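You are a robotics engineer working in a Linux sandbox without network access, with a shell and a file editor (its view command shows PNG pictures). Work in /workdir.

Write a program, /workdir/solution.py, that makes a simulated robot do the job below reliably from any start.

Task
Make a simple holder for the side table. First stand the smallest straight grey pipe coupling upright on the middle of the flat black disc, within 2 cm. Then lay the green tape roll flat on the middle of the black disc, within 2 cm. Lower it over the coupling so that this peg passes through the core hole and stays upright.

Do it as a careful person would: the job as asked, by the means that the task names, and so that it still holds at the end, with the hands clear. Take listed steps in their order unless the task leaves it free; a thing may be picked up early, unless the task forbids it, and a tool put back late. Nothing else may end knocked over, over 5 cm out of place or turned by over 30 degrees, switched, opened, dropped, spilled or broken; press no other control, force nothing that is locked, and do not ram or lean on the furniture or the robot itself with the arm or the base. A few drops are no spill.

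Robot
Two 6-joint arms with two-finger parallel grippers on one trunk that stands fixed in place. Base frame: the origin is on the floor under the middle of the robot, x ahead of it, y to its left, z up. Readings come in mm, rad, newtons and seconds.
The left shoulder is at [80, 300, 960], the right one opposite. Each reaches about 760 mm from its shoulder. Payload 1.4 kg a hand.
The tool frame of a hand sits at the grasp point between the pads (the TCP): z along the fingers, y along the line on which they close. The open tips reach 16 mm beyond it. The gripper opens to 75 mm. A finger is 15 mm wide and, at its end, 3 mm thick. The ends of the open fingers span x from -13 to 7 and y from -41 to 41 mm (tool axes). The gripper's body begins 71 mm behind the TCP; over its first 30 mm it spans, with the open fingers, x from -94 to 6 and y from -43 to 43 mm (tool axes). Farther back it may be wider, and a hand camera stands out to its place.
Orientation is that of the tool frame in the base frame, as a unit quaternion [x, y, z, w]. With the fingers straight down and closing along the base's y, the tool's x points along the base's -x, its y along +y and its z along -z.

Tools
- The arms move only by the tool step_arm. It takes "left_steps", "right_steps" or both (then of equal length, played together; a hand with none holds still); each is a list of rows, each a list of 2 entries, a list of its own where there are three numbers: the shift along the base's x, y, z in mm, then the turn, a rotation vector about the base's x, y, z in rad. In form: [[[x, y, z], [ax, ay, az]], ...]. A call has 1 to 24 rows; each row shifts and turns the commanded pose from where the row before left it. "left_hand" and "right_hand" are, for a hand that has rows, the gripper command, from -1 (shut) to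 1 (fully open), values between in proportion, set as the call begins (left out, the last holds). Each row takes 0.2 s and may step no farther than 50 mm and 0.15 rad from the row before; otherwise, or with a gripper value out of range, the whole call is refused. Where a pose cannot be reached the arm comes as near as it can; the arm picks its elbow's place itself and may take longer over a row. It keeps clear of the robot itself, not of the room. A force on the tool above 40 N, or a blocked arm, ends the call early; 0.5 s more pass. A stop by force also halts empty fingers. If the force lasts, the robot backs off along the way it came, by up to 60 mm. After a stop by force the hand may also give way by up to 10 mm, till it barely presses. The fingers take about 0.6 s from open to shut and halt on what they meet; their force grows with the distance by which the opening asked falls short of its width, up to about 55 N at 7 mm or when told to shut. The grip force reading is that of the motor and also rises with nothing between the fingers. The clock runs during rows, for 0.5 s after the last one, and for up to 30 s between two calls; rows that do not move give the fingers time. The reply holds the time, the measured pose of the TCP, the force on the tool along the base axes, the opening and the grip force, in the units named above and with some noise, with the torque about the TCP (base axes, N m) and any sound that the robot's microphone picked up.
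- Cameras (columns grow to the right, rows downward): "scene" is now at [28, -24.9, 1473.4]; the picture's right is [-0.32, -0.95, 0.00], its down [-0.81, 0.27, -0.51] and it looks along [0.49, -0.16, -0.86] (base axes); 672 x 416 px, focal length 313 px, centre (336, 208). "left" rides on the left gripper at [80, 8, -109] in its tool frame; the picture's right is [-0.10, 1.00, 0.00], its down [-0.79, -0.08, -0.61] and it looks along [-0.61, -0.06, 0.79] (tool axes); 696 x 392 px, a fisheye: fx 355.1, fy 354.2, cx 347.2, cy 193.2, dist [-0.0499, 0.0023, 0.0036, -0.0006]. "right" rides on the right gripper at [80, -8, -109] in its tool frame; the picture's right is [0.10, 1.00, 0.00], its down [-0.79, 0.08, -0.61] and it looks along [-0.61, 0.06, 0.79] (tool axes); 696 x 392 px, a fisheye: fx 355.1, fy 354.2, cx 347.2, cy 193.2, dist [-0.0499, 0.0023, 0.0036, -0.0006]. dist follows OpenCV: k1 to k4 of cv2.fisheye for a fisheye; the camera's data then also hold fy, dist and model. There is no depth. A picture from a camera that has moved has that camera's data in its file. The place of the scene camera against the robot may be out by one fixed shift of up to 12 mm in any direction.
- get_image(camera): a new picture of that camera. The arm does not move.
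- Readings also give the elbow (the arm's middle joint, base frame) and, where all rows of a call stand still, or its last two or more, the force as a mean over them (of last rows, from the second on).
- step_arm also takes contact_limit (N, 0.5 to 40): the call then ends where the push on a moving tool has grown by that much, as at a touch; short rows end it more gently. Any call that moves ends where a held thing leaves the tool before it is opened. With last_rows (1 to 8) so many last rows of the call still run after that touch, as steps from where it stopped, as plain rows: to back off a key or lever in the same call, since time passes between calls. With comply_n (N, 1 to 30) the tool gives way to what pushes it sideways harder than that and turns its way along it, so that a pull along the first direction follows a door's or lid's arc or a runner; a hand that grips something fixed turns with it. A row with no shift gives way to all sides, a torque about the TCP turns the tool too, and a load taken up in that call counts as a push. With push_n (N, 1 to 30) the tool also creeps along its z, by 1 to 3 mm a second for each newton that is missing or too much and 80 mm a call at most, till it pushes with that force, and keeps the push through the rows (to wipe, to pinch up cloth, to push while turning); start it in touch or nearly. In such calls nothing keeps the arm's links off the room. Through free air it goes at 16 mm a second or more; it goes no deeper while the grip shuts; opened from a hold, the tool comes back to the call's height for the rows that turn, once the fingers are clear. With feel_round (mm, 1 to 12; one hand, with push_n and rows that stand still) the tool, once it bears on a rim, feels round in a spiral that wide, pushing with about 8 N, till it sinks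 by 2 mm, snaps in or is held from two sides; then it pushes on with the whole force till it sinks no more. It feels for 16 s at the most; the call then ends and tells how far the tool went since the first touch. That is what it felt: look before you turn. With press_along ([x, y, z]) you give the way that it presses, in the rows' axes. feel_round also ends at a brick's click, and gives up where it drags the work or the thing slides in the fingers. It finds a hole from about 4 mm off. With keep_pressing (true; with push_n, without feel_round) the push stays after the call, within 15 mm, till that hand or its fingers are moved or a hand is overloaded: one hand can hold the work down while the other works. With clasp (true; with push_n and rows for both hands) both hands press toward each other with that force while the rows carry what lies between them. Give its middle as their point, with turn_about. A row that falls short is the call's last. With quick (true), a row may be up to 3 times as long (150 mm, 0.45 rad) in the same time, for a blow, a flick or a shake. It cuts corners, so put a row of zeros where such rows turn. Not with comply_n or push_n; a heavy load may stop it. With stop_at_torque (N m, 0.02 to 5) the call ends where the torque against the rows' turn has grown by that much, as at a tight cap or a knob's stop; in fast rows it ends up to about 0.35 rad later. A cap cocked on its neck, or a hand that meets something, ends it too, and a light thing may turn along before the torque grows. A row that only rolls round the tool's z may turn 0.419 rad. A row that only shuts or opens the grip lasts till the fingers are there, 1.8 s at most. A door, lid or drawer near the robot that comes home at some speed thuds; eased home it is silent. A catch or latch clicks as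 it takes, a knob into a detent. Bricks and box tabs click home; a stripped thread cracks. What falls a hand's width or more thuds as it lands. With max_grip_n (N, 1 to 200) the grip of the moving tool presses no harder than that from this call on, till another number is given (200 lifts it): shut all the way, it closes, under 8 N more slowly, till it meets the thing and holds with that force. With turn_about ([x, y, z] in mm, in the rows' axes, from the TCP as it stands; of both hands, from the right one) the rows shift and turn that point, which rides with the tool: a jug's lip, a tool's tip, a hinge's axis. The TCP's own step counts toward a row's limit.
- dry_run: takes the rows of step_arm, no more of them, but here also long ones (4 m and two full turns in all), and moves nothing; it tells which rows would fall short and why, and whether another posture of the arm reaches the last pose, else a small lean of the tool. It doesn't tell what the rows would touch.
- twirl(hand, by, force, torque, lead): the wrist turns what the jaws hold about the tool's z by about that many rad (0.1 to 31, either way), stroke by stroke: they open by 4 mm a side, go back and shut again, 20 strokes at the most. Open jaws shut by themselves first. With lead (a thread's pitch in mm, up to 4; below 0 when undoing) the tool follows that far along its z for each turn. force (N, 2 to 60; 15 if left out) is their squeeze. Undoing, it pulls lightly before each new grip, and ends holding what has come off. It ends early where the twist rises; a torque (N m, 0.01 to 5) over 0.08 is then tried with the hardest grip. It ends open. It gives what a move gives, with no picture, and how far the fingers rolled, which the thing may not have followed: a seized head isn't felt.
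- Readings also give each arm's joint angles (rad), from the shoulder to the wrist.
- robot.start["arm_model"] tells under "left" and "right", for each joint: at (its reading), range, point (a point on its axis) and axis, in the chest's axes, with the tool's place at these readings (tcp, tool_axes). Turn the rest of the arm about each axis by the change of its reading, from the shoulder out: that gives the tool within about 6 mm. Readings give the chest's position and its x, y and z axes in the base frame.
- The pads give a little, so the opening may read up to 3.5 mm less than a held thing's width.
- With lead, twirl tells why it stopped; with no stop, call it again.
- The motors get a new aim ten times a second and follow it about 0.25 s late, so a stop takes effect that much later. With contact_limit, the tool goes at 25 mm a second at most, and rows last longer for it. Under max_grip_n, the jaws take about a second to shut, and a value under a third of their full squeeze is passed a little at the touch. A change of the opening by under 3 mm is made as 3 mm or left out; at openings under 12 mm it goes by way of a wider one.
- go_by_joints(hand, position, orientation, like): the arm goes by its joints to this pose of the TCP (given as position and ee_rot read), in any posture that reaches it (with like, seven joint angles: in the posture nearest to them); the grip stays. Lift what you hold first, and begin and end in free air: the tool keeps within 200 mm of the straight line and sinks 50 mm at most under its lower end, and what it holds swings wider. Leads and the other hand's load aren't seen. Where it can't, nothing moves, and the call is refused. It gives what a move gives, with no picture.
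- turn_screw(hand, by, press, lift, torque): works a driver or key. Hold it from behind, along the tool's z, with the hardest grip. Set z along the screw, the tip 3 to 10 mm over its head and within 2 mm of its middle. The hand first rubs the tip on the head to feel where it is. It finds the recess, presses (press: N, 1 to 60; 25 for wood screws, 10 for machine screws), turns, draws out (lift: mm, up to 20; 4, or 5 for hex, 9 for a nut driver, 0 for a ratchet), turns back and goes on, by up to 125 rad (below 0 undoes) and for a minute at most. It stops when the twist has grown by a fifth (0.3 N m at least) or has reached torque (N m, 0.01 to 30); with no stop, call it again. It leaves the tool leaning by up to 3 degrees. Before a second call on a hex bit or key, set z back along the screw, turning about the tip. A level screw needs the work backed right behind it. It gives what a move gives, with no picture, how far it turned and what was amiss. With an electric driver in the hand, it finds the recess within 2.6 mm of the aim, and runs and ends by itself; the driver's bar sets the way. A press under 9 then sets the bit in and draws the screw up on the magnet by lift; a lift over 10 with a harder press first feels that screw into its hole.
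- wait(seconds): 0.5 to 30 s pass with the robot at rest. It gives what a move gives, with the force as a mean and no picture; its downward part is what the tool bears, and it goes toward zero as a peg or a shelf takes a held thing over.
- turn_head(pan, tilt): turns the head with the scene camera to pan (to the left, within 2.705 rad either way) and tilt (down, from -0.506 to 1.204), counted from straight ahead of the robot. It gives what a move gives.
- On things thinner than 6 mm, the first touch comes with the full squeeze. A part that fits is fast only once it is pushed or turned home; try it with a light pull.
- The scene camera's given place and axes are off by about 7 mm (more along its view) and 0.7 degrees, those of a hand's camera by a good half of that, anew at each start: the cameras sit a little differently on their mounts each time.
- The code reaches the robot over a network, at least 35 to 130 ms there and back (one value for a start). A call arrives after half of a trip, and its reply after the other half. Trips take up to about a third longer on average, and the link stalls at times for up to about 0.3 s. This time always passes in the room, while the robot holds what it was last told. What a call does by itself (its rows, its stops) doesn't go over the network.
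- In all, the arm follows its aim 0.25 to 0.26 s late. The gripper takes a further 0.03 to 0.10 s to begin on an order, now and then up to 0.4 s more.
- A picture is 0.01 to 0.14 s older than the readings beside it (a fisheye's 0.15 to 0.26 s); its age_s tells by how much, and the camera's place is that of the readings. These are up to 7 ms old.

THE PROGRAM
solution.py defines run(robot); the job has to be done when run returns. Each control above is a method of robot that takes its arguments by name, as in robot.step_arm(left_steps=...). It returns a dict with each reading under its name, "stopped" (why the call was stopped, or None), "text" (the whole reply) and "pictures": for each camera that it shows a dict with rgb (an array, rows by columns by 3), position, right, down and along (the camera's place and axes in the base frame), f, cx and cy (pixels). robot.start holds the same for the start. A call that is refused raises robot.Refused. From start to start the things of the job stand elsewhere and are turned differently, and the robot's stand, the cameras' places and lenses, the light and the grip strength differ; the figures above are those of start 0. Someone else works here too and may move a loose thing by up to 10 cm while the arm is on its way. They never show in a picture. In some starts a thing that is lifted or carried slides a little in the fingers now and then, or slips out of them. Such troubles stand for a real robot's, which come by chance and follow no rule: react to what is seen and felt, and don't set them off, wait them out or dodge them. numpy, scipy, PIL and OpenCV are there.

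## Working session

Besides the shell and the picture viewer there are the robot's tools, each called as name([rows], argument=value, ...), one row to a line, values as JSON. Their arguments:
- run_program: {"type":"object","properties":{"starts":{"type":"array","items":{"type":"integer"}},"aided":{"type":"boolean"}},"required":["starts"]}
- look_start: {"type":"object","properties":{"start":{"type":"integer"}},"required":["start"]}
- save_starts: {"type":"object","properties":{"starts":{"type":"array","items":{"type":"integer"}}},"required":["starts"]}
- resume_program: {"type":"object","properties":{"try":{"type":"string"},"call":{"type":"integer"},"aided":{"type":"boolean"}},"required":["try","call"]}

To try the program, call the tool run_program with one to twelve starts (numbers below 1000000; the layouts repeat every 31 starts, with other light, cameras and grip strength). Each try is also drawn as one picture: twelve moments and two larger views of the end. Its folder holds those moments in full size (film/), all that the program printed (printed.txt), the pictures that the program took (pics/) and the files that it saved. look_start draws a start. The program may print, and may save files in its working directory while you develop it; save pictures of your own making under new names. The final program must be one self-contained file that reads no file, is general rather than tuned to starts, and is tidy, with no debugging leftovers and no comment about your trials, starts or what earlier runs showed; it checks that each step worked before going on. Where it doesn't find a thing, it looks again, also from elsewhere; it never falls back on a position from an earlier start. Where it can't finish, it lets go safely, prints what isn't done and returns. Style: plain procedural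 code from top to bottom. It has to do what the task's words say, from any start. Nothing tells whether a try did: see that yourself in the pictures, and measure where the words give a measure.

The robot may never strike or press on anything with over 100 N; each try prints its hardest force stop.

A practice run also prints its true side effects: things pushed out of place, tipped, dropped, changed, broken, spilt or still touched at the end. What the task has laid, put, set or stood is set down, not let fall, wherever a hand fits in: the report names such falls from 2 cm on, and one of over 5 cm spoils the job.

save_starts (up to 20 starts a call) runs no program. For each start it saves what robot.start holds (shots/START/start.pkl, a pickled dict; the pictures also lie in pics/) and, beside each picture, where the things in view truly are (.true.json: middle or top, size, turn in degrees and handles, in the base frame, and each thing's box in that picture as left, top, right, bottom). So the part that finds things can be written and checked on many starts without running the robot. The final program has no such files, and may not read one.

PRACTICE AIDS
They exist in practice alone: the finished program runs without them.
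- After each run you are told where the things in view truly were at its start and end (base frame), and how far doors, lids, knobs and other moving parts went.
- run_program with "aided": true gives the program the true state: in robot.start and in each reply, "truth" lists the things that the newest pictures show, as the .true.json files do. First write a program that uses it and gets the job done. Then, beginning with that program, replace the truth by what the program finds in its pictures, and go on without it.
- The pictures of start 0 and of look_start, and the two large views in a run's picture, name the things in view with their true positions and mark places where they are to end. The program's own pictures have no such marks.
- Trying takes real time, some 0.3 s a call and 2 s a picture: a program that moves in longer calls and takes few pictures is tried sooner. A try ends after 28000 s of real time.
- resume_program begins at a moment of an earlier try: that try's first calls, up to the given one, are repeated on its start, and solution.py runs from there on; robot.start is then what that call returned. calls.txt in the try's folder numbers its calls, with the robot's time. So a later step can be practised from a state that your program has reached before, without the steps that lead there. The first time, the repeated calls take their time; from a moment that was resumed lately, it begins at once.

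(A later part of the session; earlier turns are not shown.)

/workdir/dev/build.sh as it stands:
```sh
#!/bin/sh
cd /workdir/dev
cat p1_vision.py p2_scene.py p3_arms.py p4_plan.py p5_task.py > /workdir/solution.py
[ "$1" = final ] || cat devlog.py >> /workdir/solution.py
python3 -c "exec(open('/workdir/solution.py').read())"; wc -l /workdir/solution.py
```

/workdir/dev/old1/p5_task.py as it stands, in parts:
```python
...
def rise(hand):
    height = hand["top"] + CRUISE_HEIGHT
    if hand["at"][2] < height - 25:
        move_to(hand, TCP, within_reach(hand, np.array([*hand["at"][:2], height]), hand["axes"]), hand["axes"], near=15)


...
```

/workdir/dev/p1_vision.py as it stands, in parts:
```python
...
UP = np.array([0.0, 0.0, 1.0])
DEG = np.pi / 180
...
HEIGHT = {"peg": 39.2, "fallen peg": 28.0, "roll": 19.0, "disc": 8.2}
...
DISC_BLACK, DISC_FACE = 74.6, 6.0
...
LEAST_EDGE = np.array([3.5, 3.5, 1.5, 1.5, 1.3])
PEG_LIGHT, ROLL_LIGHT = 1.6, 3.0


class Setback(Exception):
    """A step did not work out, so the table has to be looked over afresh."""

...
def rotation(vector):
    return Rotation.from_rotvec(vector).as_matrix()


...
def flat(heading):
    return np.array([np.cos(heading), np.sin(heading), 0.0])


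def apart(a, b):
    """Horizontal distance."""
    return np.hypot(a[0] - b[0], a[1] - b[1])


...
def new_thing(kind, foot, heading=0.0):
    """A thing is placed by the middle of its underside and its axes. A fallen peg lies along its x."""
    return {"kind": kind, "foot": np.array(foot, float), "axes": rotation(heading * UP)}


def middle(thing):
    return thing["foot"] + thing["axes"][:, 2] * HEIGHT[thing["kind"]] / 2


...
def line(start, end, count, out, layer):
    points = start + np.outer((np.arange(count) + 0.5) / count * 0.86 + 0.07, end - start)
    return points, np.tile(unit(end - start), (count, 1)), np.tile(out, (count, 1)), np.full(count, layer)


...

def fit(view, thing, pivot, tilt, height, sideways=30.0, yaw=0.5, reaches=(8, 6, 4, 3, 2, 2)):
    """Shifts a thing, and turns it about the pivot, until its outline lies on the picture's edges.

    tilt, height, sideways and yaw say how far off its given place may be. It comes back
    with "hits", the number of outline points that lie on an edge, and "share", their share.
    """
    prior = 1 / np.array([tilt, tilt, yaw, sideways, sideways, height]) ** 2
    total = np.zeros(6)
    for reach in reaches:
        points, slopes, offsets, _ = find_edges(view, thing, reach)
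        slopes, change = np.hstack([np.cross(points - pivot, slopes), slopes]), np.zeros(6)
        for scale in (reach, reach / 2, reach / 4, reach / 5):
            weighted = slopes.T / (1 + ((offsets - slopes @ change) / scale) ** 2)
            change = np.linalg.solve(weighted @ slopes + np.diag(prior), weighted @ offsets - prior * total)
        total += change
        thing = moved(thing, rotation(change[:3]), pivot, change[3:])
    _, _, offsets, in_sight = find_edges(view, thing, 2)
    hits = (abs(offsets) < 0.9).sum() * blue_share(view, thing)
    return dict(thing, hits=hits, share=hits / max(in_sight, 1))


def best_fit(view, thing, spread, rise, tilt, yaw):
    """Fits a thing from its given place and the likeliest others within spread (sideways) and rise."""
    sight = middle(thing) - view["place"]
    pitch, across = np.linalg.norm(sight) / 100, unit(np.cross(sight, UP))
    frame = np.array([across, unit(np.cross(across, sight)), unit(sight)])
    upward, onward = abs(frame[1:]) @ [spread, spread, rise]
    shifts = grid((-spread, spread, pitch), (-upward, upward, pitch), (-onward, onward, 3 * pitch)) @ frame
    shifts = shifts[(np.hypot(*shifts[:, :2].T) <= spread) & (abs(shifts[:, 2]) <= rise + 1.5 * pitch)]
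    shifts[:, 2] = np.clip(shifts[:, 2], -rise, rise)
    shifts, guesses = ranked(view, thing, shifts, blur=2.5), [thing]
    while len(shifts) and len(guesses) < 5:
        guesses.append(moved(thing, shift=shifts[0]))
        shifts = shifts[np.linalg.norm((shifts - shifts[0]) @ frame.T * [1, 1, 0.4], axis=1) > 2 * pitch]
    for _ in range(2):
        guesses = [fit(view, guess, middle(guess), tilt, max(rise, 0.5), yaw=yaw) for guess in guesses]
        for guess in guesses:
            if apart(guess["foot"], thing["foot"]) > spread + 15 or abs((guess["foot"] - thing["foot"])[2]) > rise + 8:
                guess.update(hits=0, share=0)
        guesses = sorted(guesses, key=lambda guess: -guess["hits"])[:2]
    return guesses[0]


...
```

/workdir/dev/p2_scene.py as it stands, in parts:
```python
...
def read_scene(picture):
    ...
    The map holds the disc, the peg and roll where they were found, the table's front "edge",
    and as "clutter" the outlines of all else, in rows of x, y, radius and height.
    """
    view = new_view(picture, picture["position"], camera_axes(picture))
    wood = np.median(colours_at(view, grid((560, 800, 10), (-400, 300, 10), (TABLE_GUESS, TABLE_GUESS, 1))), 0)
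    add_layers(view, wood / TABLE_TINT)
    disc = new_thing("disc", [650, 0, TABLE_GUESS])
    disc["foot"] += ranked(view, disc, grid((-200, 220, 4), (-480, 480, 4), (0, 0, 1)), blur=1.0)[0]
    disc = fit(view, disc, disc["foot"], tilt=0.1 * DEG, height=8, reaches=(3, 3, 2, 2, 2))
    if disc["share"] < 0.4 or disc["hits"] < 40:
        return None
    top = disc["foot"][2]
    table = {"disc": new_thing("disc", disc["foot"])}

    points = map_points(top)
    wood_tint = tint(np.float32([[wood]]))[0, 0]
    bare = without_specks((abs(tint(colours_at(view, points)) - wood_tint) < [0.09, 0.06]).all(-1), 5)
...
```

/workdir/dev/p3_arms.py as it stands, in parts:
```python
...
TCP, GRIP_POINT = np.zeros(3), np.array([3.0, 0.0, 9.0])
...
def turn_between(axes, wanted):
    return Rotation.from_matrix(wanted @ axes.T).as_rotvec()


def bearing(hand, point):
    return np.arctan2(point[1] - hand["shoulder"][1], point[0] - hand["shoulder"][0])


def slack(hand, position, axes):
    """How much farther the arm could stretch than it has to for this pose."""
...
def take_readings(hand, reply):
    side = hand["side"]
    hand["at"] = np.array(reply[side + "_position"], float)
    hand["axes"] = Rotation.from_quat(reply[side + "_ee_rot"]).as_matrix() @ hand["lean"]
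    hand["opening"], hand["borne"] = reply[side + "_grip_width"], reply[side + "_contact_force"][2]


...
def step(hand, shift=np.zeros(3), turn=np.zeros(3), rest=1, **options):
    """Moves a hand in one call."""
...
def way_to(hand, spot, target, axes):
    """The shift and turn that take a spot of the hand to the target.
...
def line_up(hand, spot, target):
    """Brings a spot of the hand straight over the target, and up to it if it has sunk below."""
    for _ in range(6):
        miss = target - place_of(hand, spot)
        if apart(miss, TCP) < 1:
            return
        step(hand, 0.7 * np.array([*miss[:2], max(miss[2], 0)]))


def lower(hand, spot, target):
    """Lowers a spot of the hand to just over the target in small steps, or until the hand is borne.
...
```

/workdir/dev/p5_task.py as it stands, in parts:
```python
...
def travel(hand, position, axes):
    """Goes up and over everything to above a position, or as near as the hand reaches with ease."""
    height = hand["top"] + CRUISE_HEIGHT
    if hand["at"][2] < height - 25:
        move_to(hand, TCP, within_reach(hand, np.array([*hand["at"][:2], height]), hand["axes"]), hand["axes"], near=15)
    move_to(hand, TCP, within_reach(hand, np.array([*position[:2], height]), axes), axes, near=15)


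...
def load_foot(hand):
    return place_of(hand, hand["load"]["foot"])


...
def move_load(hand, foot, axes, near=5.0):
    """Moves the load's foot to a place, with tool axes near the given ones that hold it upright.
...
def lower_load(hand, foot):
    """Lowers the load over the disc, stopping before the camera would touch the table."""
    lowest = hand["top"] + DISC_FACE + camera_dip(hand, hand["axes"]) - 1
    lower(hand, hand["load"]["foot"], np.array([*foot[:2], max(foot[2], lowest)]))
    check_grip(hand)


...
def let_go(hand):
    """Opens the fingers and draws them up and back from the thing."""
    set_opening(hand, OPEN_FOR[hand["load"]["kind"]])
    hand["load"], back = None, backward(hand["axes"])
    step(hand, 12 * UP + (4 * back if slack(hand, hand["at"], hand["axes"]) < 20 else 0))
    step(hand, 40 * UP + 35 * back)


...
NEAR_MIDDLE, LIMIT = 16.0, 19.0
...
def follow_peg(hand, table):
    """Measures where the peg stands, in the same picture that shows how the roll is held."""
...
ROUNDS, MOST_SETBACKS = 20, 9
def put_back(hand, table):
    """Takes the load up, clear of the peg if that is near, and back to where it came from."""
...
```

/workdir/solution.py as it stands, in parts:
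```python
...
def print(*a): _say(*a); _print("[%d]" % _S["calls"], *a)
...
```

```bash
cd /workdir/dev; cat p5_task.py; cat devlog.py
```

```text
# ---------------------------------------------------------------- looking around

CRUISE_HEIGHT = 135.0
PARK = np.array([260.0, 400.0, 990.0])
VIEW_SWINGS = np.array([0, 30, -30]) * DEG
SEARCH_PLACES = [np.array([x, y, 0.0]) for y in (90, -90, 270, -270) for x in (590, 720)]


def within_reach(hand, position, axes):
    """The position, drawn back toward the shoulder until the arm reaches it with ease."""
    back = -10 * flat(bearing(hand, position))
    while slack(hand, position, axes) < 30 and apart(position, hand["shoulder"]) > 200:
        position = position + back
    return position


def travel(hand, position, axes):
    """Goes up and over everything to above a position, or as near as the hand reaches with ease."""
    height = hand["top"] + CRUISE_HEIGHT
    if hand["at"][2] < height - 25:
        move_to(hand, TCP, within_reach(hand, np.array([*hand["at"][:2], height]), hand["axes"]), hand["axes"], near=15)
    move_to(hand, TCP, within_reach(hand, np.array([*position[:2], height]), axes), axes, near=15)


def park(hands, but=None):
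    """Takes the hands out of the head camera's view and out of each other's way."""
    for hand in hands:
        position = PARK * [1, np.sign(hand["shoulder"][1]), 1]
        if hand is not but and apart(hand["at"], position) > 40:
            travel(hand, position, tool_axes(bearing(hand, position), 10 * DEG))


def nearest_hand(hands, point):
    return min(hands, key=lambda hand: apart(hand["shoulder"], point))


def look_at(hands, hand, point, swing):
    """Goes to where the hand's camera looks down on a point of the table, and gives that view."""
    park(hands, but=hand)
    heading = bearing(hand, point) + swing
    travel(hand, point - 120 * flat(heading), tool_axes(heading, 25 * DEG))
    set_opening(hand, FULL_OPENING)
    picture = take_picture(hand)
    measure_mount(hand, picture)
    return look(hand, picture)


def seek_loose(view, name, foot, spread, rise, tilt):
    """Finds the roll or the peg, which may be standing or fallen."""
    found = [seek(view, new_thing(name, foot), spread, rise, tilt)]
    if name == "peg" and not (found[0] and found[0]["share"] > 0.8):
        found += [seek(view, new_thing("fallen peg", foot, heading), spread, rise, tilt, 20 * DEG, least=0.62)
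                  for heading in np.arange(0, 180, 20) * DEG]
    return max(filter(None, found), key=lambda thing: thing["share"], default=None)


def inspect_disc(hands, hand, table):
    """Looks closely at the disc and at what is on it, and corrects the map."""
    table["disc"] = new_thing("disc", foot_for(hand, table, table["disc"]))
    for swing in VIEW_SWINGS:
        view = look_at(hands, hand, table["disc"]["foot"], swing)
        disc = find_disc(hand, view, table["disc"], 80, 65, 5 * DEG, least=0.6)
        if disc:
            break
    else:
        raise Setback(f"the {hand['side']} camera doesn't show the disc")
    shift = (disc["foot"] - table["disc"]["foot"]) * [1, 1, 0]
    hand["top"], hand["levelled"], table["disc"] = disc["foot"][2], True, disc
    table["clutter"][:, :2] += shift[:2]
    table["edge"] += shift[0]
    for name in table.keys() & {"roll", "peg"}:
        table[name] = new_thing(name, table[name]["foot"] + shift)

    face = disc["foot"] + DISC_FACE * UP
    roll, peg = seek(view, new_thing("roll", face), 30, 0, tilt=0.3 * DEG), None
    if roll:
        table["roll"] = dict(roll, seen=True)
        peg = seek(view, dict(new_thing("peg", roll["foot"]), sunk=True), 4, 0, tilt=0.3 * DEG)
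    if peg is None and seek(view, new_thing("peg", face), 25, 0, tilt=0.3 * DEG, least=0.45):
        peg = seek_loose(view, "peg", face, 25, 0, 1 * DEG)
    if peg:
        table["peg"] = {"kind": peg["kind"], "foot": peg["foot"], "axes": peg["axes"], "seen": True}


def inspect_thing(hands, table, name):
    """Looks closely at the peg or the roll. If it isn't where the map has it, the table is searched."""
    if table.get(name, {}).get("seen"):
        return
    looks = [(table[name]["foot"], swing) for swing in VIEW_SWINGS if name in table]
    for place, swing in looks + [(place, 0) for place in SEARCH_PLACES]:
        hand = nearest_hand(hands, place)
        view = look_at(hands, hand, place, swing)
        for spread, rise, least in ((50, 35, 0.55), (130, 15, 0.7)):
            found = seek_loose(view, name, np.array([*place[:2], hand["top"]]), spread, rise, 3 * DEG)
            if found and found["share"] > least:
                table[name] = dict(found, seen=True)
                return
    raise Setback(f"the {name} isn't found")


# ---------------------------------------------------------------- picking and placing

def find_again(hand, thing, spread, rise):
    found = seek(look(hand), thing, spread, rise)
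    if found is None:
        hand["blind"].append((thing["foot"], hand["axes"]))
        raise Setback(f"the {thing['kind']} isn't seen where it was")
    return found


def check_grip(hand):
    kind = hand["load"]["kind"]
    widths = {"peg": [28], "fallen peg": [28, 38.5], "roll": [60.5]}[kind]
    if min(abs(hand["opening"] - width) for width in widths) > 3.5:
        raise Setback(f"the {kind} isn't in the fingers")


def pick_up(plan, table, thing):
    """Closes in on the thing, looking again at each stage, and grips it."""
    hand, kind, axes = plan["hand"], thing["kind"], plan["pick_axes"]
    back, height = backward(axes), grip_height(kind, plan["tilt"])
    thing = dict(thing, foot=foot_for(hand, table, thing))
    travel(hand, thing["foot"] + 80 * back, axes)
    set_opening(hand, OPEN_FOR[kind])
    for behind, above, near, spread, rise in ((80, 50, 10, 45, 25), (25, 28, 5, 20, 10), (0, 12, 3, 10, 6)):
        move_to(hand, GRIP_POINT, thing["foot"] + behind * back + (height + above) * UP, axes, near)
        thing = find_again(hand, thing, spread, rise)
    for _ in range(4):
        move_to(hand, GRIP_POINT, thing["foot"] + height * UP, axes, near=2)
        thing = find_again(hand, thing, 8, 5)
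        if (abs(thing["foot"] + height * UP - place_of(hand, GRIP_POINT)) < 3).all():
            break
    set_opening(hand, 0, max_grip_n=40)
    hand["load"], hand["source"] = to_tool(hand, thing), (thing["foot"], axes)
    hand["load"] = moved(hand["load"], shift=-middle(hand["load"]) * [0, 1, 0])
    check_grip(hand)


def load_foot(hand):
    return place_of(hand, hand["load"]["foot"])


def camera_dip(hand, axes):
    """How far the camera would reach below the table's top with the load standing on the disc."""
    return CAMERA_BALL[3] + 1 - DISC_FACE - (axes @ (CAMERA_BALL[:3] - hand["load"]["foot"]))[2]


def move_load(hand, foot, axes, near=5.0):
    """Moves the load's foot to a place, with tool axes near the given ones that hold it upright.

    A load that has turned in the fingers is left leaning a little rather than have the camera hang low.
    """
    axes = rotation(turn_onto(axes @ hand["load"]["axes"][:, 2], UP)) @ axes
    axes = rotation(np.clip(camera_dip(hand, axes) / 2.3, 0, 8) * DEG * unit(np.cross(UP, axes[:, 2]))) @ axes
    move_to(hand, hand["load"]["foot"], foot, axes, near)
    check_grip(hand)


def lower_load(hand, foot):
    """Lowers the load over the disc, stopping before the camera would touch the table."""
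    lowest = hand["top"] + DISC_FACE + camera_dip(hand, hand["axes"]) - 1
    lower(hand, hand["load"]["foot"], np.array([*foot[:2], max(foot[2], lowest)]))
    check_grip(hand)


def carry(hand, table, foot, axes):
    """Carries the load until it is over foot, no higher than what lies on the way calls for."""
    load, start, start_axes = hand["load"], load_foot(hand), hand["axes"]
    shares = np.linspace(0, 1, 12)[:, None]
    way_axes = rotation(shares * turn_between(start_axes, axes)) @ start_axes
    way = (start + shares * (foot - start)) * [1, 1, 0] - way_axes @ load["foot"]
    radius = RADIUS[load["kind"]]
    balls = np.vstack([hand_balls(hand["opening"]), [*load["foot"] + radius * load["axes"][:, 2], radius]])
    for height in np.maximum(hand["top"] + np.array([32, 45, 60, 80, 110, 150]), start[2]):
        gaps = room(hand, obstacles(table, [load["kind"].split()[-1]]), way + height * UP, way_axes, balls)
        if gaps.min() > np.clip(gaps[0] - 1, 3, 12):
            break
    back = -flat(bearing(hand, start)) * 0.7 * max(0, 30 + 0.5 * (height - start[2]) - slack(hand, hand["at"], start_axes))
    move_load(hand, np.array([*start[:2], height]) + back, start_axes, near=8)
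    look(hand)
    start = load_foot(hand)
    legs = int(apart(start, foot) // 110 + 1)
    for share in np.arange(1, legs + 1) / legs:
        point = start + share * (foot - start)
        move_load(hand, np.array([*point[:2], height]), rotation(share * turn_between(start_axes, axes)) @ start_axes, near=10)


def let_go(hand):
    """Opens the fingers and draws them up and back from the thing."""
    set_opening(hand, OPEN_FOR[hand["load"]["kind"]])
    hand["load"], back = None, backward(hand["axes"])
    step(hand, 12 * UP + (4 * back if slack(hand, hand["at"], hand["axes"]) < 20 else 0))
    step(hand, 40 * UP + 35 * back)


def set_on_table(hand, foot):
    """Lowers the load until the table bears it, and lets go."""
    look(hand)
    lower(hand, hand["load"]["foot"], foot - 25 * UP)
    if load_foot(hand)[2] > foot[2] + 20:
        raise Setback(f"the {hand['load']['kind']} doesn't come down on the table")
    let_go(hand)


def shift_thing(plan, table):
    carry(plan["hand"], table, plan["goal"], plan["place_axes"])
    set_on_table(plan["hand"], plan["goal"])


def right_peg(plan, table):
    hand, foot, axes = plan["hand"], plan["goal"], plan["place_axes"]
    carry(hand, table, foot, tool_axes(bearing(hand, foot), RIGHTING_TILT))
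    travel(hand, foot, axes)
    hand["load"], hand["source"] = as_peg(hand["load"], np.array(CAMERA_BALL[:3])), (foot, axes)
    look(hand)
    move_load(hand, foot + 28 * UP, axes)
    set_on_table(hand, foot)


# ---------------------------------------------------------------- the two steps of the job

NEAR_MIDDLE, LIMIT = 16.0, 19.0


def follow_disc(hand, table, view):
    """Finds the disc again from a hand that is on its way to it, also if it has been moved."""
    for spread in (25, 130):
        disc = find_disc(hand, view, table["disc"], spread, 25, 0.7 * DEG)
        if disc:
            table["disc"], hand["top"] = disc, disc["foot"][2]
            return disc["foot"]
    raise Setback("the disc isn't where it was")


def stand_peg(plan, table):
    hand, axes = plan["hand"], plan["place_axes"]
    table["disc"] = new_thing("disc", foot_for(hand, table, table["disc"]))
    aim = plan["goal"] - table["disc"]["foot"]
    carry(hand, table, plan["goal"] + 70 * backward(axes), axes)
    goal = follow_disc(hand, table, look(hand)) + aim
    for _ in range(4):
        move_load(hand, goal + 22 * UP + 4 * backward(axes), axes)
        before, goal = goal, follow_disc(hand, table, look(hand)) + aim
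        if apart(before, goal) > 10:
            continue
        line_up(hand, hand["load"]["foot"], goal + 12 * UP)
        for _ in range(2):
            lower_load(hand, goal)
            goal = follow_disc(hand, table, look(hand)) + aim
            if load_foot(hand)[2] < goal[2] + 4:
                break
        if load_foot(hand)[2] < goal[2] + 11 and apart(load_foot(hand), goal - aim) < min(apart(aim, TCP) + 5, NEAR_MIDDLE - 1):
            let_go(hand)
            return
    raise Setback("the peg doesn't come down on the middle of the disc")


def follow_peg(hand, table):
    """Measures where the peg stands, in the same picture that shows how the roll is held."""
    view, offset = look(hand), table["peg"]["foot"] - table["disc"]["foot"]
    centre = follow_disc(hand, table, view)
    table["peg"] = new_thing("peg", centre + offset)
    if load_foot(hand)[2] < centre[2] + DISC_FACE + HEIGHT["peg"] - 4:
        return table["peg"]["foot"]
    peg = seek(view, table["peg"], 8, 0, tilt=0.3 * DEG, least=0.4)
    if peg is None or apart(peg["foot"], centre) > LIMIT:
        hand["blind"].append((table["peg"]["foot"], hand["axes"]))
        raise Setback("the peg isn't seen standing on the middle of the disc")
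    table["peg"] = new_thing("peg", [*peg["foot"][:2], centre[2] + DISC_FACE])
    return table["peg"]["foot"]


def thread_roll(plan, table):
    hand, axes, tall = plan["hand"], plan["place_axes"], HEIGHT["peg"]
    table["disc"] = new_thing("disc", foot_for(hand, table, table["disc"]))
    table["peg"], offset = new_thing("peg", plan["goal"]), plan["goal"] - table["disc"]["foot"]
    carry(hand, table, plan["goal"] + 90 * backward(axes), axes)
    foot = follow_disc(hand, table, look(hand)) + offset
    move_load(hand, foot + 65 * backward(axes) + (tall + 22) * UP, axes)
    foot = follow_disc(hand, table, look(hand)) + offset
    table["peg"] = new_thing("peg", foot)
    for _ in range(4):
        move_load(hand, foot + (tall + 22) * UP, axes)
        for gap in (17, 6):
            lower_load(hand, foot + (tall + gap) * UP)
            for _ in range(3):
                foot = follow_peg(hand, table)
                miss = apart(load_foot(hand), foot)
                if load_foot(hand)[2] > foot[2] + tall + 1:
                    line_up(hand, hand["load"]["foot"], foot + (tall + gap - 2) * UP)
                if miss < 2.5:
                    break
        for _ in range(2):
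            lower_load(hand, foot)
            if load_foot(hand)[2] > foot[2] + tall - 5:
                break
            look(hand)
            if load_foot(hand)[2] < foot[2] + 5:
                break
        if load_foot(hand)[2] < foot[2] + 15:
            let_go(hand)
            return
    raise Setback("the roll doesn't go over the peg")


# ---------------------------------------------------------------- the whole job

JOBS = {"stand": stand_peg, "thread": thread_roll, "shift": shift_thing, "right": right_peg}
ROUNDS, MOST_SETBACKS = 20, 9


def put_back(hand, table):
    """Takes the load up, clear of the peg if that is near, and back to where it came from."""
    foot, axes = hand["source"]
    if apart(load_foot(hand), foot) > 15:
        height = load_foot(hand)[2] + 10
        if hand["load"]["kind"] == "roll" and apart(load_foot(hand), table["disc"]["foot"]) < 110:
            height = max(height, hand["top"] + DISC_FACE + HEIGHT["peg"] + 25)
        move_load(hand, np.array([*load_foot(hand)[:2], height]), hand["axes"], near=8)
        travel(hand, foot, axes)
        move_load(hand, foot + 25 * UP, axes)


def put_down(hand, table):
    lower(hand, hand["load"]["foot"], np.array([*load_foot(hand)[:2], hand["top"] - 25]))


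def recover(hand, table):
    """After a setback: sets down what the hand still holds, if it can where it was, and lets go."""
    for action in (put_back, put_down, None):
        try:
            take_readings(hand, hand["robot"].wait(seconds=1.5))
            if action is None:
                let_go(hand)
            elif hand["opening"] > 15:
                action(hand, table)
        except Setback as trouble:
            print(f"While letting go: {trouble}.")


def next_move(hands, table):
    """Which thing to move next and whether it only has to go aside; None once the holder is finished."""
    inspect_thing(hands, table, "peg")
    peg, roll, centre = table["peg"], table.get("roll"), table["disc"]["foot"]
    if peg["kind"] == "peg":
        if roll and roll.get("seen") and apart(roll["foot"], peg["foot"]) < 6:
            return None if max(apart(peg["foot"], centre), apart(roll["foot"], centre)) < LIMIT else ("roll", True)
        if apart(peg["foot"], centre) < NEAR_MIDDLE:
            return "roll", False
    return ("roll", True) if roll and apart(roll["foot"], centre) < 70 else ("peg", False)


def run(robot):
    hands = [new_hand(robot, side) for side in ("left", "right")]
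    table, setbacks, peg_stands = None, 0, False
    for _ in range(ROUNDS):
        try:
            park(hands)
            table = survey(robot, setbacks)
            near = nearest_hand(hands, table["disc"]["foot"])
            for hand in [other for other in hands if other is not near and not other["levelled"]] + [near]:
                inspect_disc(hands, hand, table)
            move = next_move(hands, table)
            if move is None:
                park(hands)
                print("Done: the coupling stands on the middle of the disc, with the roll around it.")
                return
            name, aside = move
            peg_stands = name == "roll" and not aside
            inspect_thing(hands, table, name)
            plan = choose_plan(hands, table, name, aside)
            park(hands, but=plan["hand"])
            pick_up(plan, table, table[name])
            JOBS[plan["job"]](plan, table)
        except Setback as trouble:
            print(f"Setback: {trouble}.")
            setbacks += 1
            for hand in hands:
                if hand["load"]:
                    recover(hand, table)
            if setbacks == MOST_SETBACKS:
                break
    try:
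        park(hands)
    except Setback as trouble:
        print(f"While drawing back: {trouble}.")
    print("Not done: " + ("" if peg_stands else "the coupling doesn't stand on the middle of the disc, and ")
          + "the roll doesn't lie around the coupling.")


# ---- development logging (not part of the final program)
import pickle as _pk, time as _tm
np.set_printoptions(suppress=True, linewidth=200, precision=1)
_LOG = []; _S = {"n": 0, "truth": {}, "calls": 0}; _TXT = []; _print = print
def _say(*a): _TXT.append(" ".join(str(x) for x in a))
def print(*a): _say(*a); _print("[%d]" % _S["calls"], *a)
_NAMES = {"pipe coupling": "peg", "reactor disc": "disc", "insulating tape": "roll"}
class _Robot:
    def __init__(self, r): self._r = r; self.start = r.start; self.Refused = r.Refused
    def __getattr__(self, name):
        f = getattr(self._r, name)
        def call(**k):
            r = f(**k); _S["calls"] += 1
            if name == "get_image":
                _S["truth"] = {_NAMES[t["name"]]: t for t in r.get("truth", []) if t["name"] in _NAMES and max(t["size"]) != 56}
                _S["n"] += 1
            if name == "step_arm":
                side = "left" if "left_steps" in k else "right"
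                rows = np.array(k[side + "_steps"]).sum(0)
                extra = [l for l in r["text"].split("\n") if "reach" in l or "sound" in l or "hear" in l or "clear" in l]
                _say("   ", _S["calls"], "t%.0f" % r["time"], side[0], "cmd", rows[0], np.degrees(rows[1]) if rows[1].any() else "", "at", r[side + "_position"], "F", np.round(r[side + "_contact_force"]), "g", r[side + "_grip_width"], r["stopped"] or "", *extra)
            _LOG.append((name, k, {a: b for a, b in r.items() if a != "pictures"}))
            return r
        return call
_VIEWS = []
_best_fit = best_fit
def best_fit(view, thing, spread, rise, tilt, yaw):
    t = _best_fit(view, thing, spread, rise, tilt, yaw); tr = _S["truth"].get(t["kind"].split()[-1])
    if t["kind"] != "fallen peg" or t["share"] > 0.6 or yaw < 5 * DEG:
        _say("  pic", _S["n"], t["kind"], "foot", t["foot"], "moved", t["foot"] - thing["foot"], "lean", np.degrees(turn_onto(UP, t["axes"][:, 2]))[:2], "share %.2f %.0f" % (t["share"], t["hits"]), *(["yaw %.0f" % np.degrees(np.arctan2(*t["axes"][1::-1, 0]))] if t["kind"] == "fallen peg" else []),
          *(["err", middle(t) - tr["centre"], "tilt", tr["tilt"]] if tr else []))
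        if not _VIEWS or _VIEWS[-1][0] != _S["n"]: _VIEWS.append((_S["n"], []))
        _VIEWS[-1][1].append({"view": {k: (v.copy() if k == "hidden" else v) for k, v in view.items() if k not in ("layers", "slopes", "blueness")}, "thing": thing, "args": (spread, rise, tilt, yaw), "found": t, "ok": t["share"] > .55, "truth": tr, "cast": _S.get("cast")})
    return t
def _trace(name, show):
    f = globals()[name]
    def g(*a, **k):
        r = f(*a, **k); show(r, *a); return r
    globals()[name] = g
def _before(name):
    f = globals()[name]
    def g(*a, **k):
        _say(name, "call", _S["calls"]); return f(*a, **k)
    globals()[name] = g
_trace("add_layers", lambda r, v, c: _S.update(cast=c))
_trace("read_scene", lambda r, *a: _say("scene", r and {k: (v["foot"] if k in RADIUS else float(v) if k == "edge" else len(v)) for k, v in r.items()}))
_trace("choose_plan", lambda r, hs, t, n, a: print("PLAN", r["hand"]["side"], r["job"], t[n]["kind"], "cost %.1f" % r["cost"], "tilt %.0f" % (r["tilt"] / DEG), t[n]["foot"][:2].round(), "->", r["goal"][:2].round()))
_trace("inspect_disc", lambda r, hs, h, t: _say("inspected", h["side"], "lean", np.degrees(Rotation.from_matrix(h["lean"]).as_rotvec()), "top %.1f" % h["top"], "mount", h["mount"][0], h["fingers_seen"]))
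_trace("look", lambda r, h, *a: h["load"] and _say("  load in tool", h["load"]["foot"], h["load"]["axes"][:, 2] * 100, "slack %.0f" % slack(h, h["at"], h["axes"]), "tilt %.1f" % (np.arccos(-h["axes"][2, 2]) / DEG)))
for _n in ("pick_up", "carry", "lower", "let_go", "line_up", "recover"): _before(_n)
_run = run
def run(robot):
    t = _tm.process_time()
    try: _run(_Robot(robot))
    finally:
        print("cpu %.0f" % (_tm.process_time() - t), "pics", _S["n"])
        open("dev.txt", "w").write("\n".join(_TXT) + "\n")
        _pk.dump({"log": _LOG, "seeks": _VIEWS}, open("log.pkl", "wb"))
```

```bash
cd /workdir/dev; cat t_hold.py; ls /workdir; ls /workdir/runs 2>/dev/null | tail -30
```

```text
import sys,os
exec(open('/workdir/dev/replay.py').read().split("if __name__")[0])
if not os.path.exists('/tmp/hold.pkl'):
    H=[]
    for run in sorted(glob.glob('/workdir/runs/008*')+glob.glob('/workdir/runs/01[0123]*')):
        for n,ss in pickle.load(open(run+'/log.pkl','rb'))['seeks']:
            s=ss[0];s['name']=run[14:]+':%d'%n
            if s['args'][:2]==(14,14) and abs(s['view']['axes']@s['view']['axes'].T-np.eye(3)).max()<1e-3 and 'peg' in s['thing']['kind']: H.append(s)
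    pickle.dump(H,open('/tmp/hold.pkl','wb'))
H=pickle.load(open('/tmp/hold.pkl','rb'))
src=open('/workdir/dev/p1_vision.py').read();src=src[src.index('def best_fit'):src.index('def seek')]
V={'old':src,
'shiftfirst':src.replace('''    for _ in range(2):
        guesses = [fit(view, guess, middle(guess), tilt, max(rise, 0.5), yaw=yaw) for guess in guesses]''','''    for k in range(2):
        guesses = [fit(view, guess, middle(guess), tilt, max(rise, 0.5), yaw=yaw, reaches=r) for guess in guesses for r in ((8, 6, 4, 3, 2, 2),(3,3,3,2,2,2))]'''),
'short':src.replace('yaw=yaw) for guess in guesses]','yaw=yaw,reaches=(4,4,3,3,2,2)) for guess in guesses]')}
for name in sys.argv[1:]:
    exec(V[name]);o=[];t0=time.time()
    for s in H:
        v=dict(s['view']);add_layers(v,s['cast']);t=best_fit(v,s['thing'],*(*s['args'],DEG)[:4])
        tl=np.degrees(np.arccos(t['axes'][2,2]));e=abs(tl-min(s['truth']['tilt'],180-s['truth']['tilt'])) if s['truth'] and t['kind']=='peg' and s['truth']['size'][2]<45 else 0
        o.append((t['share'],e,s['name']))
    a=np.array([x[:2] for x in o]);print(name,len(o),'share',np.percentile(a[:,0]*100,[0,2,5,25,50]),'tilt err',np.percentile(a[:,1],[50,90,98,100]),'t %.2f'%((time.time()-t0)/len(o)));print('  ',['%s %.2f %.0f'%(n,a,b) for a,b,n in sorted(o)[:8]],flush=True)
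dev
pics
runs
shots
solution.py
start0
011_start17
011_start19
011_start20
011_start21
011_start5
011_start7
012_start22
012_start23
012_start24
012_start25
012_start27
012_start28
012_start30
012_start31
012_start33
012_start35
012_start38
012_start40
013_start24
013_start30
013_start41
013_start42
013_start43
013_start44
013_start45
013_start46
013_start47
013_start48
013_start49
013_start50
```

```bash
cd /workdir/runs/013_start49; grep -n "" dev.txt | awk '/PLAN/{c++} c>=2' | cut -c1-210 | sed -n 30,130p
```

```text
118:    112 t157 l cmd [21.4 -1.  44.5] [ 1.  -1.4  0.2] at [656.4, 98.4, 976.7] F [-7.  2. -1.] g 60.2 
119:    113 t158 l cmd [  0.4   3.5 -15.6] [0.9 1.8 0.7] at [657.0, 102.1, 959.2] F [ 1. -1. -0.] g 60.2 
120:  pic 23 roll foot [662.9 100.1 936. ] moved [-0.   0.1  0. ] lean [0.3 0.4] share 0.91 62 err [-1.   0.  10.5] tilt 1
121:  load in tool [16.1 -0.  17.5] [-85.1  -0.1 -52.5] slack 68 tilt 57.9
122:  pic 23 disc foot [734.4  74.4 870. ] moved [ 0.8  1.5 -1. ] lean [0.  0.1] share 0.71 70 err [-0.6 -0.6 11.1] tilt 0
123:    116 t161 l cmd [ 62.4 -20.    1.3]  at [719.7, 82.6, 964.9] F [-16.   5.  -2.] g 60.2 
124:lower call 116
125:    117 t162 l cmd [-0.3 -0.3 -3. ]  at [720.7, 81.8, 960.0] F [ 8. -3.  2.] g 60.2 
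126:    118 t163 l cmd [ 0.  0. -3.]  at [719.2, 82.7, 944.0] F [-6.  1. -2.] g 60.2 
127:  pic 24 roll foot [724.4  80.3 921.4] moved [-0.1  0.   0. ] lean [0.6 1.3] share 0.93 63 err [ 1.6 -1.8 11.9] tilt 2
128:  load in tool [16.1 -0.  17.4] [-85.   -0.1 -52.7] slack 7 tilt 56.8
129:  pic 24 disc foot [736.8  73.4 871.9] moved [ 2.2 -0.9  1.7] lean [-0.1 -0.1] share 0.49 38 err [ 1.8 -1.5 13. ] tilt 0
130:  pic 24 peg foot [727.1  78.5 878.1] moved [-0.3 -0.8  0.3] lean [-0.  0.] share 0.89 50 err [ 2.1 -1.5 11.7] tilt 1
131:line_up call 120
132:    121 t166 l cmd [ 1.9 -1.3  7.4]  at [722.8, 80.5, 961.2] F [-11.   4.  -2.] g 60.0 
133:    122 t167 l cmd [-1.1 -0.1  0. ]  at [720.2, 80.7, 943.6] F [10. -4.  1.] g 59.8 
134:    123 t168 l cmd [ 1.2 -0.4  8. ]  at [721.5, 80.7, 963.4] F [-2.  0. -0.] g 59.8 
135:  pic 25 roll foot [729.3  78.1 940.7] moved [ 2.1 -0.7 -0.2] lean [0.7 1.2] share 0.93 63 err [ 7.5 -4.  14.2] tilt 1
136:  load in tool [15.  -0.  19.3] [-85.3  -0.1 -52.2] slack 0 tilt 57.2
137:  pic 25 disc foot [741.3  71.1 873.8] moved [ 4.7 -2.5  2. ] lean [ 0.  -0.1] share 0.52 34 err [ 6.3 -3.9 14.9] tilt 0
138:  pic 25 peg foot [731.9  76.2 880.4] moved [0.3 0.3 0.7] lean [0.  0.1] share 0.72 47 err [ 6.9 -3.8 14. ] tilt 1
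139:line_up call 125
140:    126 t172 l cmd [ 1.9 -1.3  0. ]  at [721.5, 80.4, 964.5] F [-0.  0.  0.] g 59.8 
141:    127 t172 l cmd [ 1.9 -1.2  0. ]  at [721.5, 80.4, 964.2] F [-3.  2. -0.] g 59.8  left hand out of reach, approached as far as the arm can: row 1 (row 1: the arm is stretched; short by 5.0 mm and 0.0 rad
142:    128 t173 l cmd [ 1.9 -1.2  0. ]  at [722.5, 80.1, 963.0] F [ 1. -0. -2.] g 59.8 
143:    129 t174 l cmd [ 1.2 -1.   0. ]  at [721.0, 80.3, 950.8] F [ 1. -1. -2.] g 59.8 
144:    130 t175 l cmd [ 2.6 -1.2  4.5]  at [721.0, 80.3, 950.8] F [ 1. -1. -2.] g 59.8  left hand out of reach, approached as far as the arm can: row 1 (row 1: the arm is stretched; short by 7.0 mm and 0.0 rad
145:    131 t176 l cmd [ 2.6 -1.2  4.5]  at [720.9, 80.3, 951.3] F [ 3.  1. -2.] g 59.8  left hand out of reach, approached as far as the arm can: row 1 (row 1: the arm is stretched; short by 6.0 mm and 0.0 rad
146:  pic 26 roll foot [728.1  77.9 928. ] moved [-0. -0. -0.] lean [1.3 2.5] share 0.91 62 err [ 6.5 -5.3 14.4] tilt 3
147:  load in tool [15.1 -0.  19.3] [-85.3  -0.1 -52.1] slack -0 tilt 55.8
148:  pic 26 disc foot [741.5  69.4 874.1] moved [ 0.4 -1.6  0.3] lean [-0.   0.2] share 0.50 38 err [ 6.5 -5.6 15.2] tilt 0
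149:  pic 26 peg foot [733.3  73.8 879.4] moved [ 0.8 -0.8 -0.8] lean [-0.   0.1] share 0.71 51 err [ 8.4 -6.2 13. ] tilt 1
150:line_up call 133
151:    134 t179 l cmd [ 3.6 -2.9  4.5]  at [720.8, 80.2, 951.5] F [ 1. -0. -2.] g 59.8  left hand out of reach, approached as far as the arm can: row 1 (row 1: the arm is stretched; short by 6.0 mm and 0.0 rad
152:    135 t180 l cmd [ 3.7 -2.8  4.3]  at [720.4, 79.9, 945.6] F [ 1.  0. -2.] g 59.8  left hand out of reach, approached as far as the arm can: row 1 (row 1: the arm is stretched; short by 5.0 mm and 0.0 rad
153:    136 t181 l cmd [ 4.1 -2.7  8.5]  at [720.0, 79.9, 947.9] F [ 0.  0. -1.] g 59.8  left hand out of reach, approached as far as the arm can: row 1 (row 1: the arm is stretched; short by 9.0 mm and 0.0 rad
154:    137 t181 l cmd [ 4.4 -2.7  6.9]  at [720.7, 79.8, 944.0] F [ 1. -0. -4.] g 59.8  left hand out of reach, approached as far as the arm can: row 1 (row 1: the arm is stretched; short by 9.0 mm and 0.0 rad
155:    138 t182 l cmd [ 3.9 -2.6  9.6]  at [719.2, 80.2, 941.6] F [ 1.  0. -4.] g 59.8  left hand out of reach, approached as far as the arm can: row 1 (row 1: the arm is stretched; short by 9.0 mm and 0.0 rad
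156:    139 t183 l cmd [ 5.1 -2.9 11.4]  at [720.3, 79.6, 954.1] F [ 1. -0. -3.] g 59.8  left hand out of reach, approached as far as the arm can: row 1 (row 1: the arm is stretched; short by 12.0 mm and 0.0 ra
157:lower call 139
158:    140 t184 l cmd [ 2. -2. -3.]  at [721.3, 77.5, 954.6] F [ 0.  0. -3.] g 59.8 
159:    141 t184 l cmd [ 2.  -0.8 -3. ]  at [722.3, 77.0, 953.3] F [ 1.  0. -1.] g 59.8 
160:    142 t185 l cmd [ 0.  0. -3.]  at [722.6, 76.9, 952.9] F [-0.  2. -2.] g 59.8 
161:    143 t186 l cmd [ 0.  0. -3.]  at [723.9, 76.3, 953.8] F [-0.  0. -1.] g 59.8 
162:    144 t187 l cmd [ 0.  0. -3.]  at [724.0, 76.2, 953.8] F [ 1.  0. -0.] g 59.8 
163:    145 t188 l cmd [ 0.  0. -3.]  at [724.2, 76.2, 953.2] F [ 1.  1. -0.] g 59.8 
164:    146 t188 l cmd [0.  0.  8.1]  at [723.8, 76.0, 953.9] F [ 1.  1. -2.] g 59.8 
165:  pic 27 roll foot [731.6  73.5 930.8] moved [0. 0. 0.] lean [1.  0.9] share 0.93 63 err [ 4.7 -5.6 14.3] tilt 1
166:  load in tool [15.1  0.  19.4] [-85.2  -0.1 -52.3] slack -0 tilt 57.3
167:  pic 27 disc foot [739.2  69.5 873.6] moved [-2.6  0.1 -0.6] lean [ 0.1 -0.1] share 0.46 32 err [ 4.2 -5.5 14.7] tilt 0
168:  pic 27 peg foot [729.5  74.6 878.9] moved [-1.1  0.8 -0.7] lean [-0.   0.1] share 0.72 41 err [ 4.5 -5.3 12.5] tilt 1
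169:line_up call 148
170:    149 t192 l cmd [-1.4  0.8  0. ]  at [723.8, 76.0, 953.9] F [ 0.  1. -2.] g 59.8 
171:    150 t193 l cmd [-1.4  0.8  0. ]  at [723.6, 76.3, 953.7] F [ 1.  1. -0.] g 59.8 
172:    151 t194 l cmd [-1.3  0.5  0. ]  at [723.3, 76.4, 962.2] F [-2.  0. -2.] g 59.8 
173:    152 t195 l cmd [-1.2  0.5  0. ]  at [720.1, 77.3, 959.6] F [-11.   4.  -3.] g 59.8 
174:    153 t196 l cmd [ 1.  -0.1  0. ]  at [721.8, 77.3, 969.8] F [-7.  3. -3.] g 59.8 
175:lower call 153
176:    154 t197 l cmd [-0.3 -0.  -3. ]  at [721.1, 78.3, 953.2] F [-2.  0.  0.] g 59.8 
177:    155 t197 l cmd [ 0.4 -0.7 -3. ]  at [721.1, 77.0, 953.5] F [ 5. -2.  0.] g 59.8 
178:    156 t198 l cmd [ 0.4  0.  -3. ]  at [721.4, 76.9, 946.6] F [ 5. -1. -1.] g 59.8 
179:    157 t200 l cmd [ 0.3  0.1 -3. ]  at [723.0, 76.5, 943.8] F [ 9. -2.  1.] g 58.8 
180:    158 t200 l cmd [-0.8  0.4 -3. ]  at [722.1, 76.7, 941.2] F [13. -5.  2.] g 58.8 
181:    159 t201 l cmd [-0.3  0.3 -3. ]  at [722.2, 75.9, 940.8] F [ 9. -3.  2.] g 58.8 
182:    160 t202 l cmd [-0.4  0.8 -3. ]  at [723.1, 76.1, 941.1] F [13. -4.  2.] g 58.8 
183:    161 t203 l cmd [-1.1  0.7 -3. ]  at [723.1, 76.1, 940.9] F [10. -3.  2.] g 58.8 
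184:    162 t203 l cmd [ 0.  0. -3.]  at [722.9, 76.4, 940.6] F [ 8. -2.  4.] g 58.8 
185:    163 t204 l cmd [ 0.  0. -3.]  at [724.5, 77.8, 940.3] F [-3.  1.  1.] g 58.8 
186:    164 t205 l cmd [ 0.  0. -3.]  at [724.6, 76.4, 941.0] F [14. -5.  2.] g 58.8 
187:    165 t206 l cmd [ 0.  0. -3.]  at [725.1, 76.7, 940.6] F [ 7. -2.  2.] g 58.8 
188:    166 t207 l cmd [ 0.  0. -3.]  at [726.0, 76.2, 940.9] F [10. -3.  3.] g 58.8 
189:    167 t208 l cmd [ 0.  0. -3.]  at [727.4, 76.6, 941.0] F [14. -5.  3.] g 58.8 
190:    168 t209 l cmd [ 0.   0.  18.8]  at [718.9, 79.3, 942.5] F [ 2. -1.  0.] g 58.8 
191:    169 t210 l cmd [ 1.9 -1.6 21. ] [-1.  -1.3 -0. ] at [719.8, 78.3, 953.9] F [-12.   4.  -2.] g 58.8 
192:    170 t211 l cmd [ 1.3 -0.9  9.7]  at [722.6, 76.7, 977.0] F [-13.   4.  -3.] g 58.8 
193:    171 t212 l cmd [-1.4  0.6 -9.5]  at [720.1, 78.0, 946.1] F [ 2. -0. -1.] g 58.8 
194:    172 t213 l cmd [ 0.5 -0.2 12.2] [-0.9 -1.8  0. ] at [721.6, 77.9, 959.8] F [ 8. -2.  1.] g 58.8 
195:lower call 172
196:  pic 28 roll foot [731.7  74.4 937. ] moved [ 1.5 -0.5 -0.1] lean [-0.2 -1.3] share 0.88 60 err [ 0.5 -1.6 12.5] tilt 1
197:  load in tool [14.3 -0.  20.8] [-85.3  -0.3 -52.2] slack 10 tilt 59.9
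198:  pic 28 disc foot [734.6  73.3 872.8] moved [-4.5  3.9 -0.8] lean [-0. -0.] share 0.52 33 err [-0.4 -1.7 13.9] tilt 0
199:  pic 28 peg foot [725.1  79.  878.1] moved [ 0.1  0.4 -0.7] lean [-0.  0.] share 0.77 34 err [ 0.1 -2.  11.7] tilt 1
200:line_up call 174
201:    175 t216 l cmd [-4.6  3.2  0. ]  at [716.4, 80.1, 958.3] F [ 9. -4.  1.] g 58.8 
202:    176 t217 l cmd [-1.   1.6  0. ]  at [715.2, 80.9, 958.5] F [ 9. -4.  1.] g 58.8 
203:    177 t218 l cmd [-0.2  1.1  0. ]  at [715.2, 80.9, 958.5] F [ 9. -3. -0.] g 58.8 
204:    178 t219 l cmd [-0.2  1.1  0. ]  at [715.3, 82.1, 958.9] F [ 9. -5.  0.] g 58.8 
205:  pic 29 roll foot [725.4  78.6 936.1] moved [-0.  0.  0.] lean [-0.3 -1.2] share 0.88 60 err [ 0.2 -0.4 12.6] tilt 1
206:  load in tool [14.3 -0.  20.7] [-85.3  -0.4 -52.2] slack 17 tilt 59.7
207:  pic 29 disc foot [734.4  74.7 872.6] moved [-0.1  1.3 -0.2] lean [-0.  -0.1] share 0.52 34 err [-0.6 -0.3 13.7] tilt 0
208:  pic 29 peg foot [725.5  79.8 877.8] moved [ 0.7 -0.5 -0.8] lean [-0.1  0.1] share 0.84 42 err [ 0.6 -1.2 11.4] tilt 1
209:line_up call 180
210:    181 t222 l cmd [0.1 0.8 0. ]  at [715.2, 82.5, 958.1] F [ 8. -3.  1.] g 58.8 
211:lower call 181
212:    182 t223 l cmd [ 0.1  0.5 -3. ]  at [714.9, 83.8, 955.3] F [10. -4.  0.] g 58.8 
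213:    183 t223 l cmd [ 0.4 -0.3 -3. ]  at [715.7, 83.4, 956.1] F [ 7. -2.  0.] g 58.8 
214:    184 t224 l cmd [-0.2 -0.  -3. ]  at [715.9, 83.2, 952.5] F [ 8. -2.  1.] g 58.8 
215:    185 t225 l cmd [-0.3  0.1 -3. ]  at [714.4, 83.9, 946.1] F [ 8. -3.  0.] g 58.8 
216:  pic 30 roll foot [724.4  80.4 923.5] moved [-0.1  0.   0.1] lean [-0.4 -1.3] share 0.91 62 err [ 0.2 -0.5 13. ] tilt 1
217:  load in tool [14.3 -0.  20.6] [-85.2  -0.3 -52.4] slack 22 tilt 59.7
218:  pic 30 disc foot [734.9  74.4 872.2] moved [ 0.6 -0.3 -0.4] lean [-0.   0.1] share 0.48 37 err [-0.1 -0.6 13.3] tilt 0
```

```bash
cd /workdir/dev; mkdir -p old3; cp p*.py old3/; python3 - <<'E'
import re
def sub(f,a,b):
    s=open(f).read(); assert s.count(a)==1,(f,a,s.count(a)); open(f,'w').write(s.replace(a,b))
sub('p1_vision.py','''def fit(view, thing, pivot, tilt, height, sideways=30.0, yaw=0.5, reaches=(8, 6, 4, 3, 2, 2)):''',
'''def fit(view, thing, pivot, tilt, height, sideways=30.0, yaw=0.5, reaches=LONG_REACH):''')
sub('p1_vision.py','''PEG_LIGHT, ROLL_LIGHT = 1.6, 3.0
''','''PEG_LIGHT, ROLL_LIGHT = 1.6, 3.0

# How many pixels from an outline its edges are sought, pass by pass.
LONG_REACH, SHORT_REACH = (8, 6, 4, 3, 2, 2), (3, 3, 3, 2, 2, 2)
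''')
sub('p1_vision.py','''    """Fits a thing from its given place and the likeliest others within spread (sideways) and rise."""
''','''    """Fits a thing from its given place and the likeliest others within spread (sideways) and rise.

    An outline that is free to tilt may snap to a neighbour's edge, so it is fitted with a short reach too.
    """
''')
sub('p1_vision.py','''        guesses = [fit(view, guess, middle(guess), tilt, max(rise, 0.5), yaw=yaw) for guess in guesses]
''','''        guesses = [fit(view, guess, middle(guess), tilt, max(rise, 0.5), yaw=yaw, reaches=reaches)
                   for guess in guesses for reaches in [LONG_REACH] + [SHORT_REACH] * (tilt > 5 * DEG)]
''')
sub('p2_scene.py','reaches=(3, 3, 2, 2, 2))','reaches=SHORT_REACH)')
sub('p3_arms.py','''        step(hand, 0.7 * np.array([*miss[:2], max(miss[2], 0)]))
''','''        shift, turn = way_to(hand, spot, target + max(-miss[2], 0) * UP, hand["axes"])
        step(hand, 0.7 * shift, 0.7 * turn)
''')
sub('p5_task.py','''def thread_roll(plan, table):''','''def centre_over_peg(hand, table):
    """Works the roll down to just over the peg, until a picture shows the two in line."""
    for _ in range(7):
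        top = follow_peg(hand, table) + HEIGHT["peg"] * UP
        miss, gap = apart(load_foot(hand), top), load_foot(hand)[2] - top[2]
        if gap < -4 or (miss < 2.5 and gap < 12):
            return True
        if gap < 1:
            break
        if miss > 1.5:
            line_up(hand, hand["load"]["foot"], top + np.clip(gap, 4, 15) * UP)
        if miss < 5 and gap >= 12:
            lower_load(hand, top + 6 * UP)
    return miss < 4.5


def thread_roll(plan, table):''')
s=open('p5_task.py').read()
a=s.index('''    table["peg"] = new_thing("peg", foot)
    for _ in range(4):''');b=s.index('''        for _ in range(2):
            lower_load(hand, foot)
''')
s=s[:a]+'''    table["peg"] = new_thing("peg", foot)
    for _ in range(4):
        move_load(hand, table["peg"]["foot"] + (tall + 22) * UP, axes)
        lower_load(hand, table["peg"]["foot"] + (tall + 17) * UP)
        if not centre_over_peg(hand, table):
            continue
        foot = table["peg"]["foot"]
'''+s[b:]
a=s.index('def put_back');b=s.index('def next_move')
s=s[:a]+'''def put_back(hand, table):
    """Takes the load up, clear of the peg if that is near, and back to over where it came from."""
    foot, axes = hand["source"]
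    if apart(load_foot(hand), foot) > 15:
        height = load_foot(hand)[2] + 10
        if hand["load"]["kind"] == "roll" and apart(load_foot(hand), table["disc"]["foot"]) < 110:
            height = max(height, hand["top"] + DISC_FACE + HEIGHT["peg"] + 25)
        move_load(hand, np.array([*load_foot(hand)[:2], height]), hand["axes"], near=8)
        travel(hand, foot, axes)
        move_load(hand, foot + 25 * UP, axes)


def recover(hand, table):
    """After a setback: sets down what the hand still holds, if it can where it was, and lets go."""
    for stage in ("taking it back", "setting it down", "letting go"):
        try:
            take_readings(hand, hand["robot"].wait(seconds=1.5))
            holding = hand["opening"] > 15
            if stage == "taking it back" and holding:
                put_back(hand, table)
            elif stage == "setting it down" and holding:
                lower(hand, hand["load"]["foot"], np.array([*load_foot(hand)[:2], hand["top"] - 25]))
            elif stage == "letting go":
                let_go(hand)
        except Setback as trouble:
            print(f"While {stage}: {trouble}.")


'''+s[b:]
s=s.replace('ROUNDS, MOST_SETBACKS = 20, 9','ROUNDS, MOST_SETBACKS = 25, 12')
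open('p5_task.py','w').write(s)
E
./build.sh; awk 'length>120{print FILENAME": "FNR": "length}' p*.py; python3 -m pyflakes /workdir/solution.py 2>&1 | head
```

```text
1258 /workdir/solution.py
p5_task.py: 178: 123
p5_task.py: 185: 127
p5_task.py: 252: 128
python3.13: No module named pyflakes
```

```bash
cd /workdir/dev; python3 - <<'E'
def sub(f,a,b):
    s=open(f).read(); assert s.count(a)==1,(f,a,s.count(a)); open(f,'w').write(s.replace(a,b))
sub('p5_task.py','''    back = -flat(bearing(hand, start)) * 0.7 * max(0, 30 + 0.5 * (height - start[2]) - slack(hand, hand["at"], start_axes))
    move_load(hand, np.array([*start[:2], height]) + back, start_axes, near=8)
''','''    lacking = max(0, 30 + 0.5 * (height - start[2]) - slack(hand, hand["at"], start_axes))
    move_load(hand, np.array([*start[:2], height]) - 0.7 * lacking * flat(bearing(hand, start)), start_axes, near=8)
''')
sub('p5_task.py','''        point = start + share * (foot - start)
        move_load(hand, np.array([*point[:2], height]), rotation(share * turn_between(start_axes, axes)) @ start_axes, near=10)
''','''        point, turn = start + share * (foot - start), share * turn_between(start_axes, axes)
        move_load(hand, np.array([*point[:2], height]), rotation(turn) @ start_axes, near=10)
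''')
sub('p5_task.py','''        if load_foot(hand)[2] < goal[2] + 11 and apart(load_foot(hand), goal - aim) < min(apart(aim, TCP) + 5, NEAR_MIDDLE - 1):
''','''        off_middle = apart(load_foot(hand), goal - aim)
        if load_foot(hand)[2] < goal[2] + 11 and off_middle < min(apart(aim, TCP) + 5, NEAR_MIDDLE - 1):
''')
E
./build.sh; awk 'length>120{print FILENAME": "FNR": "length}' p*.py
```

```text
1259 /workdir/solution.py
```

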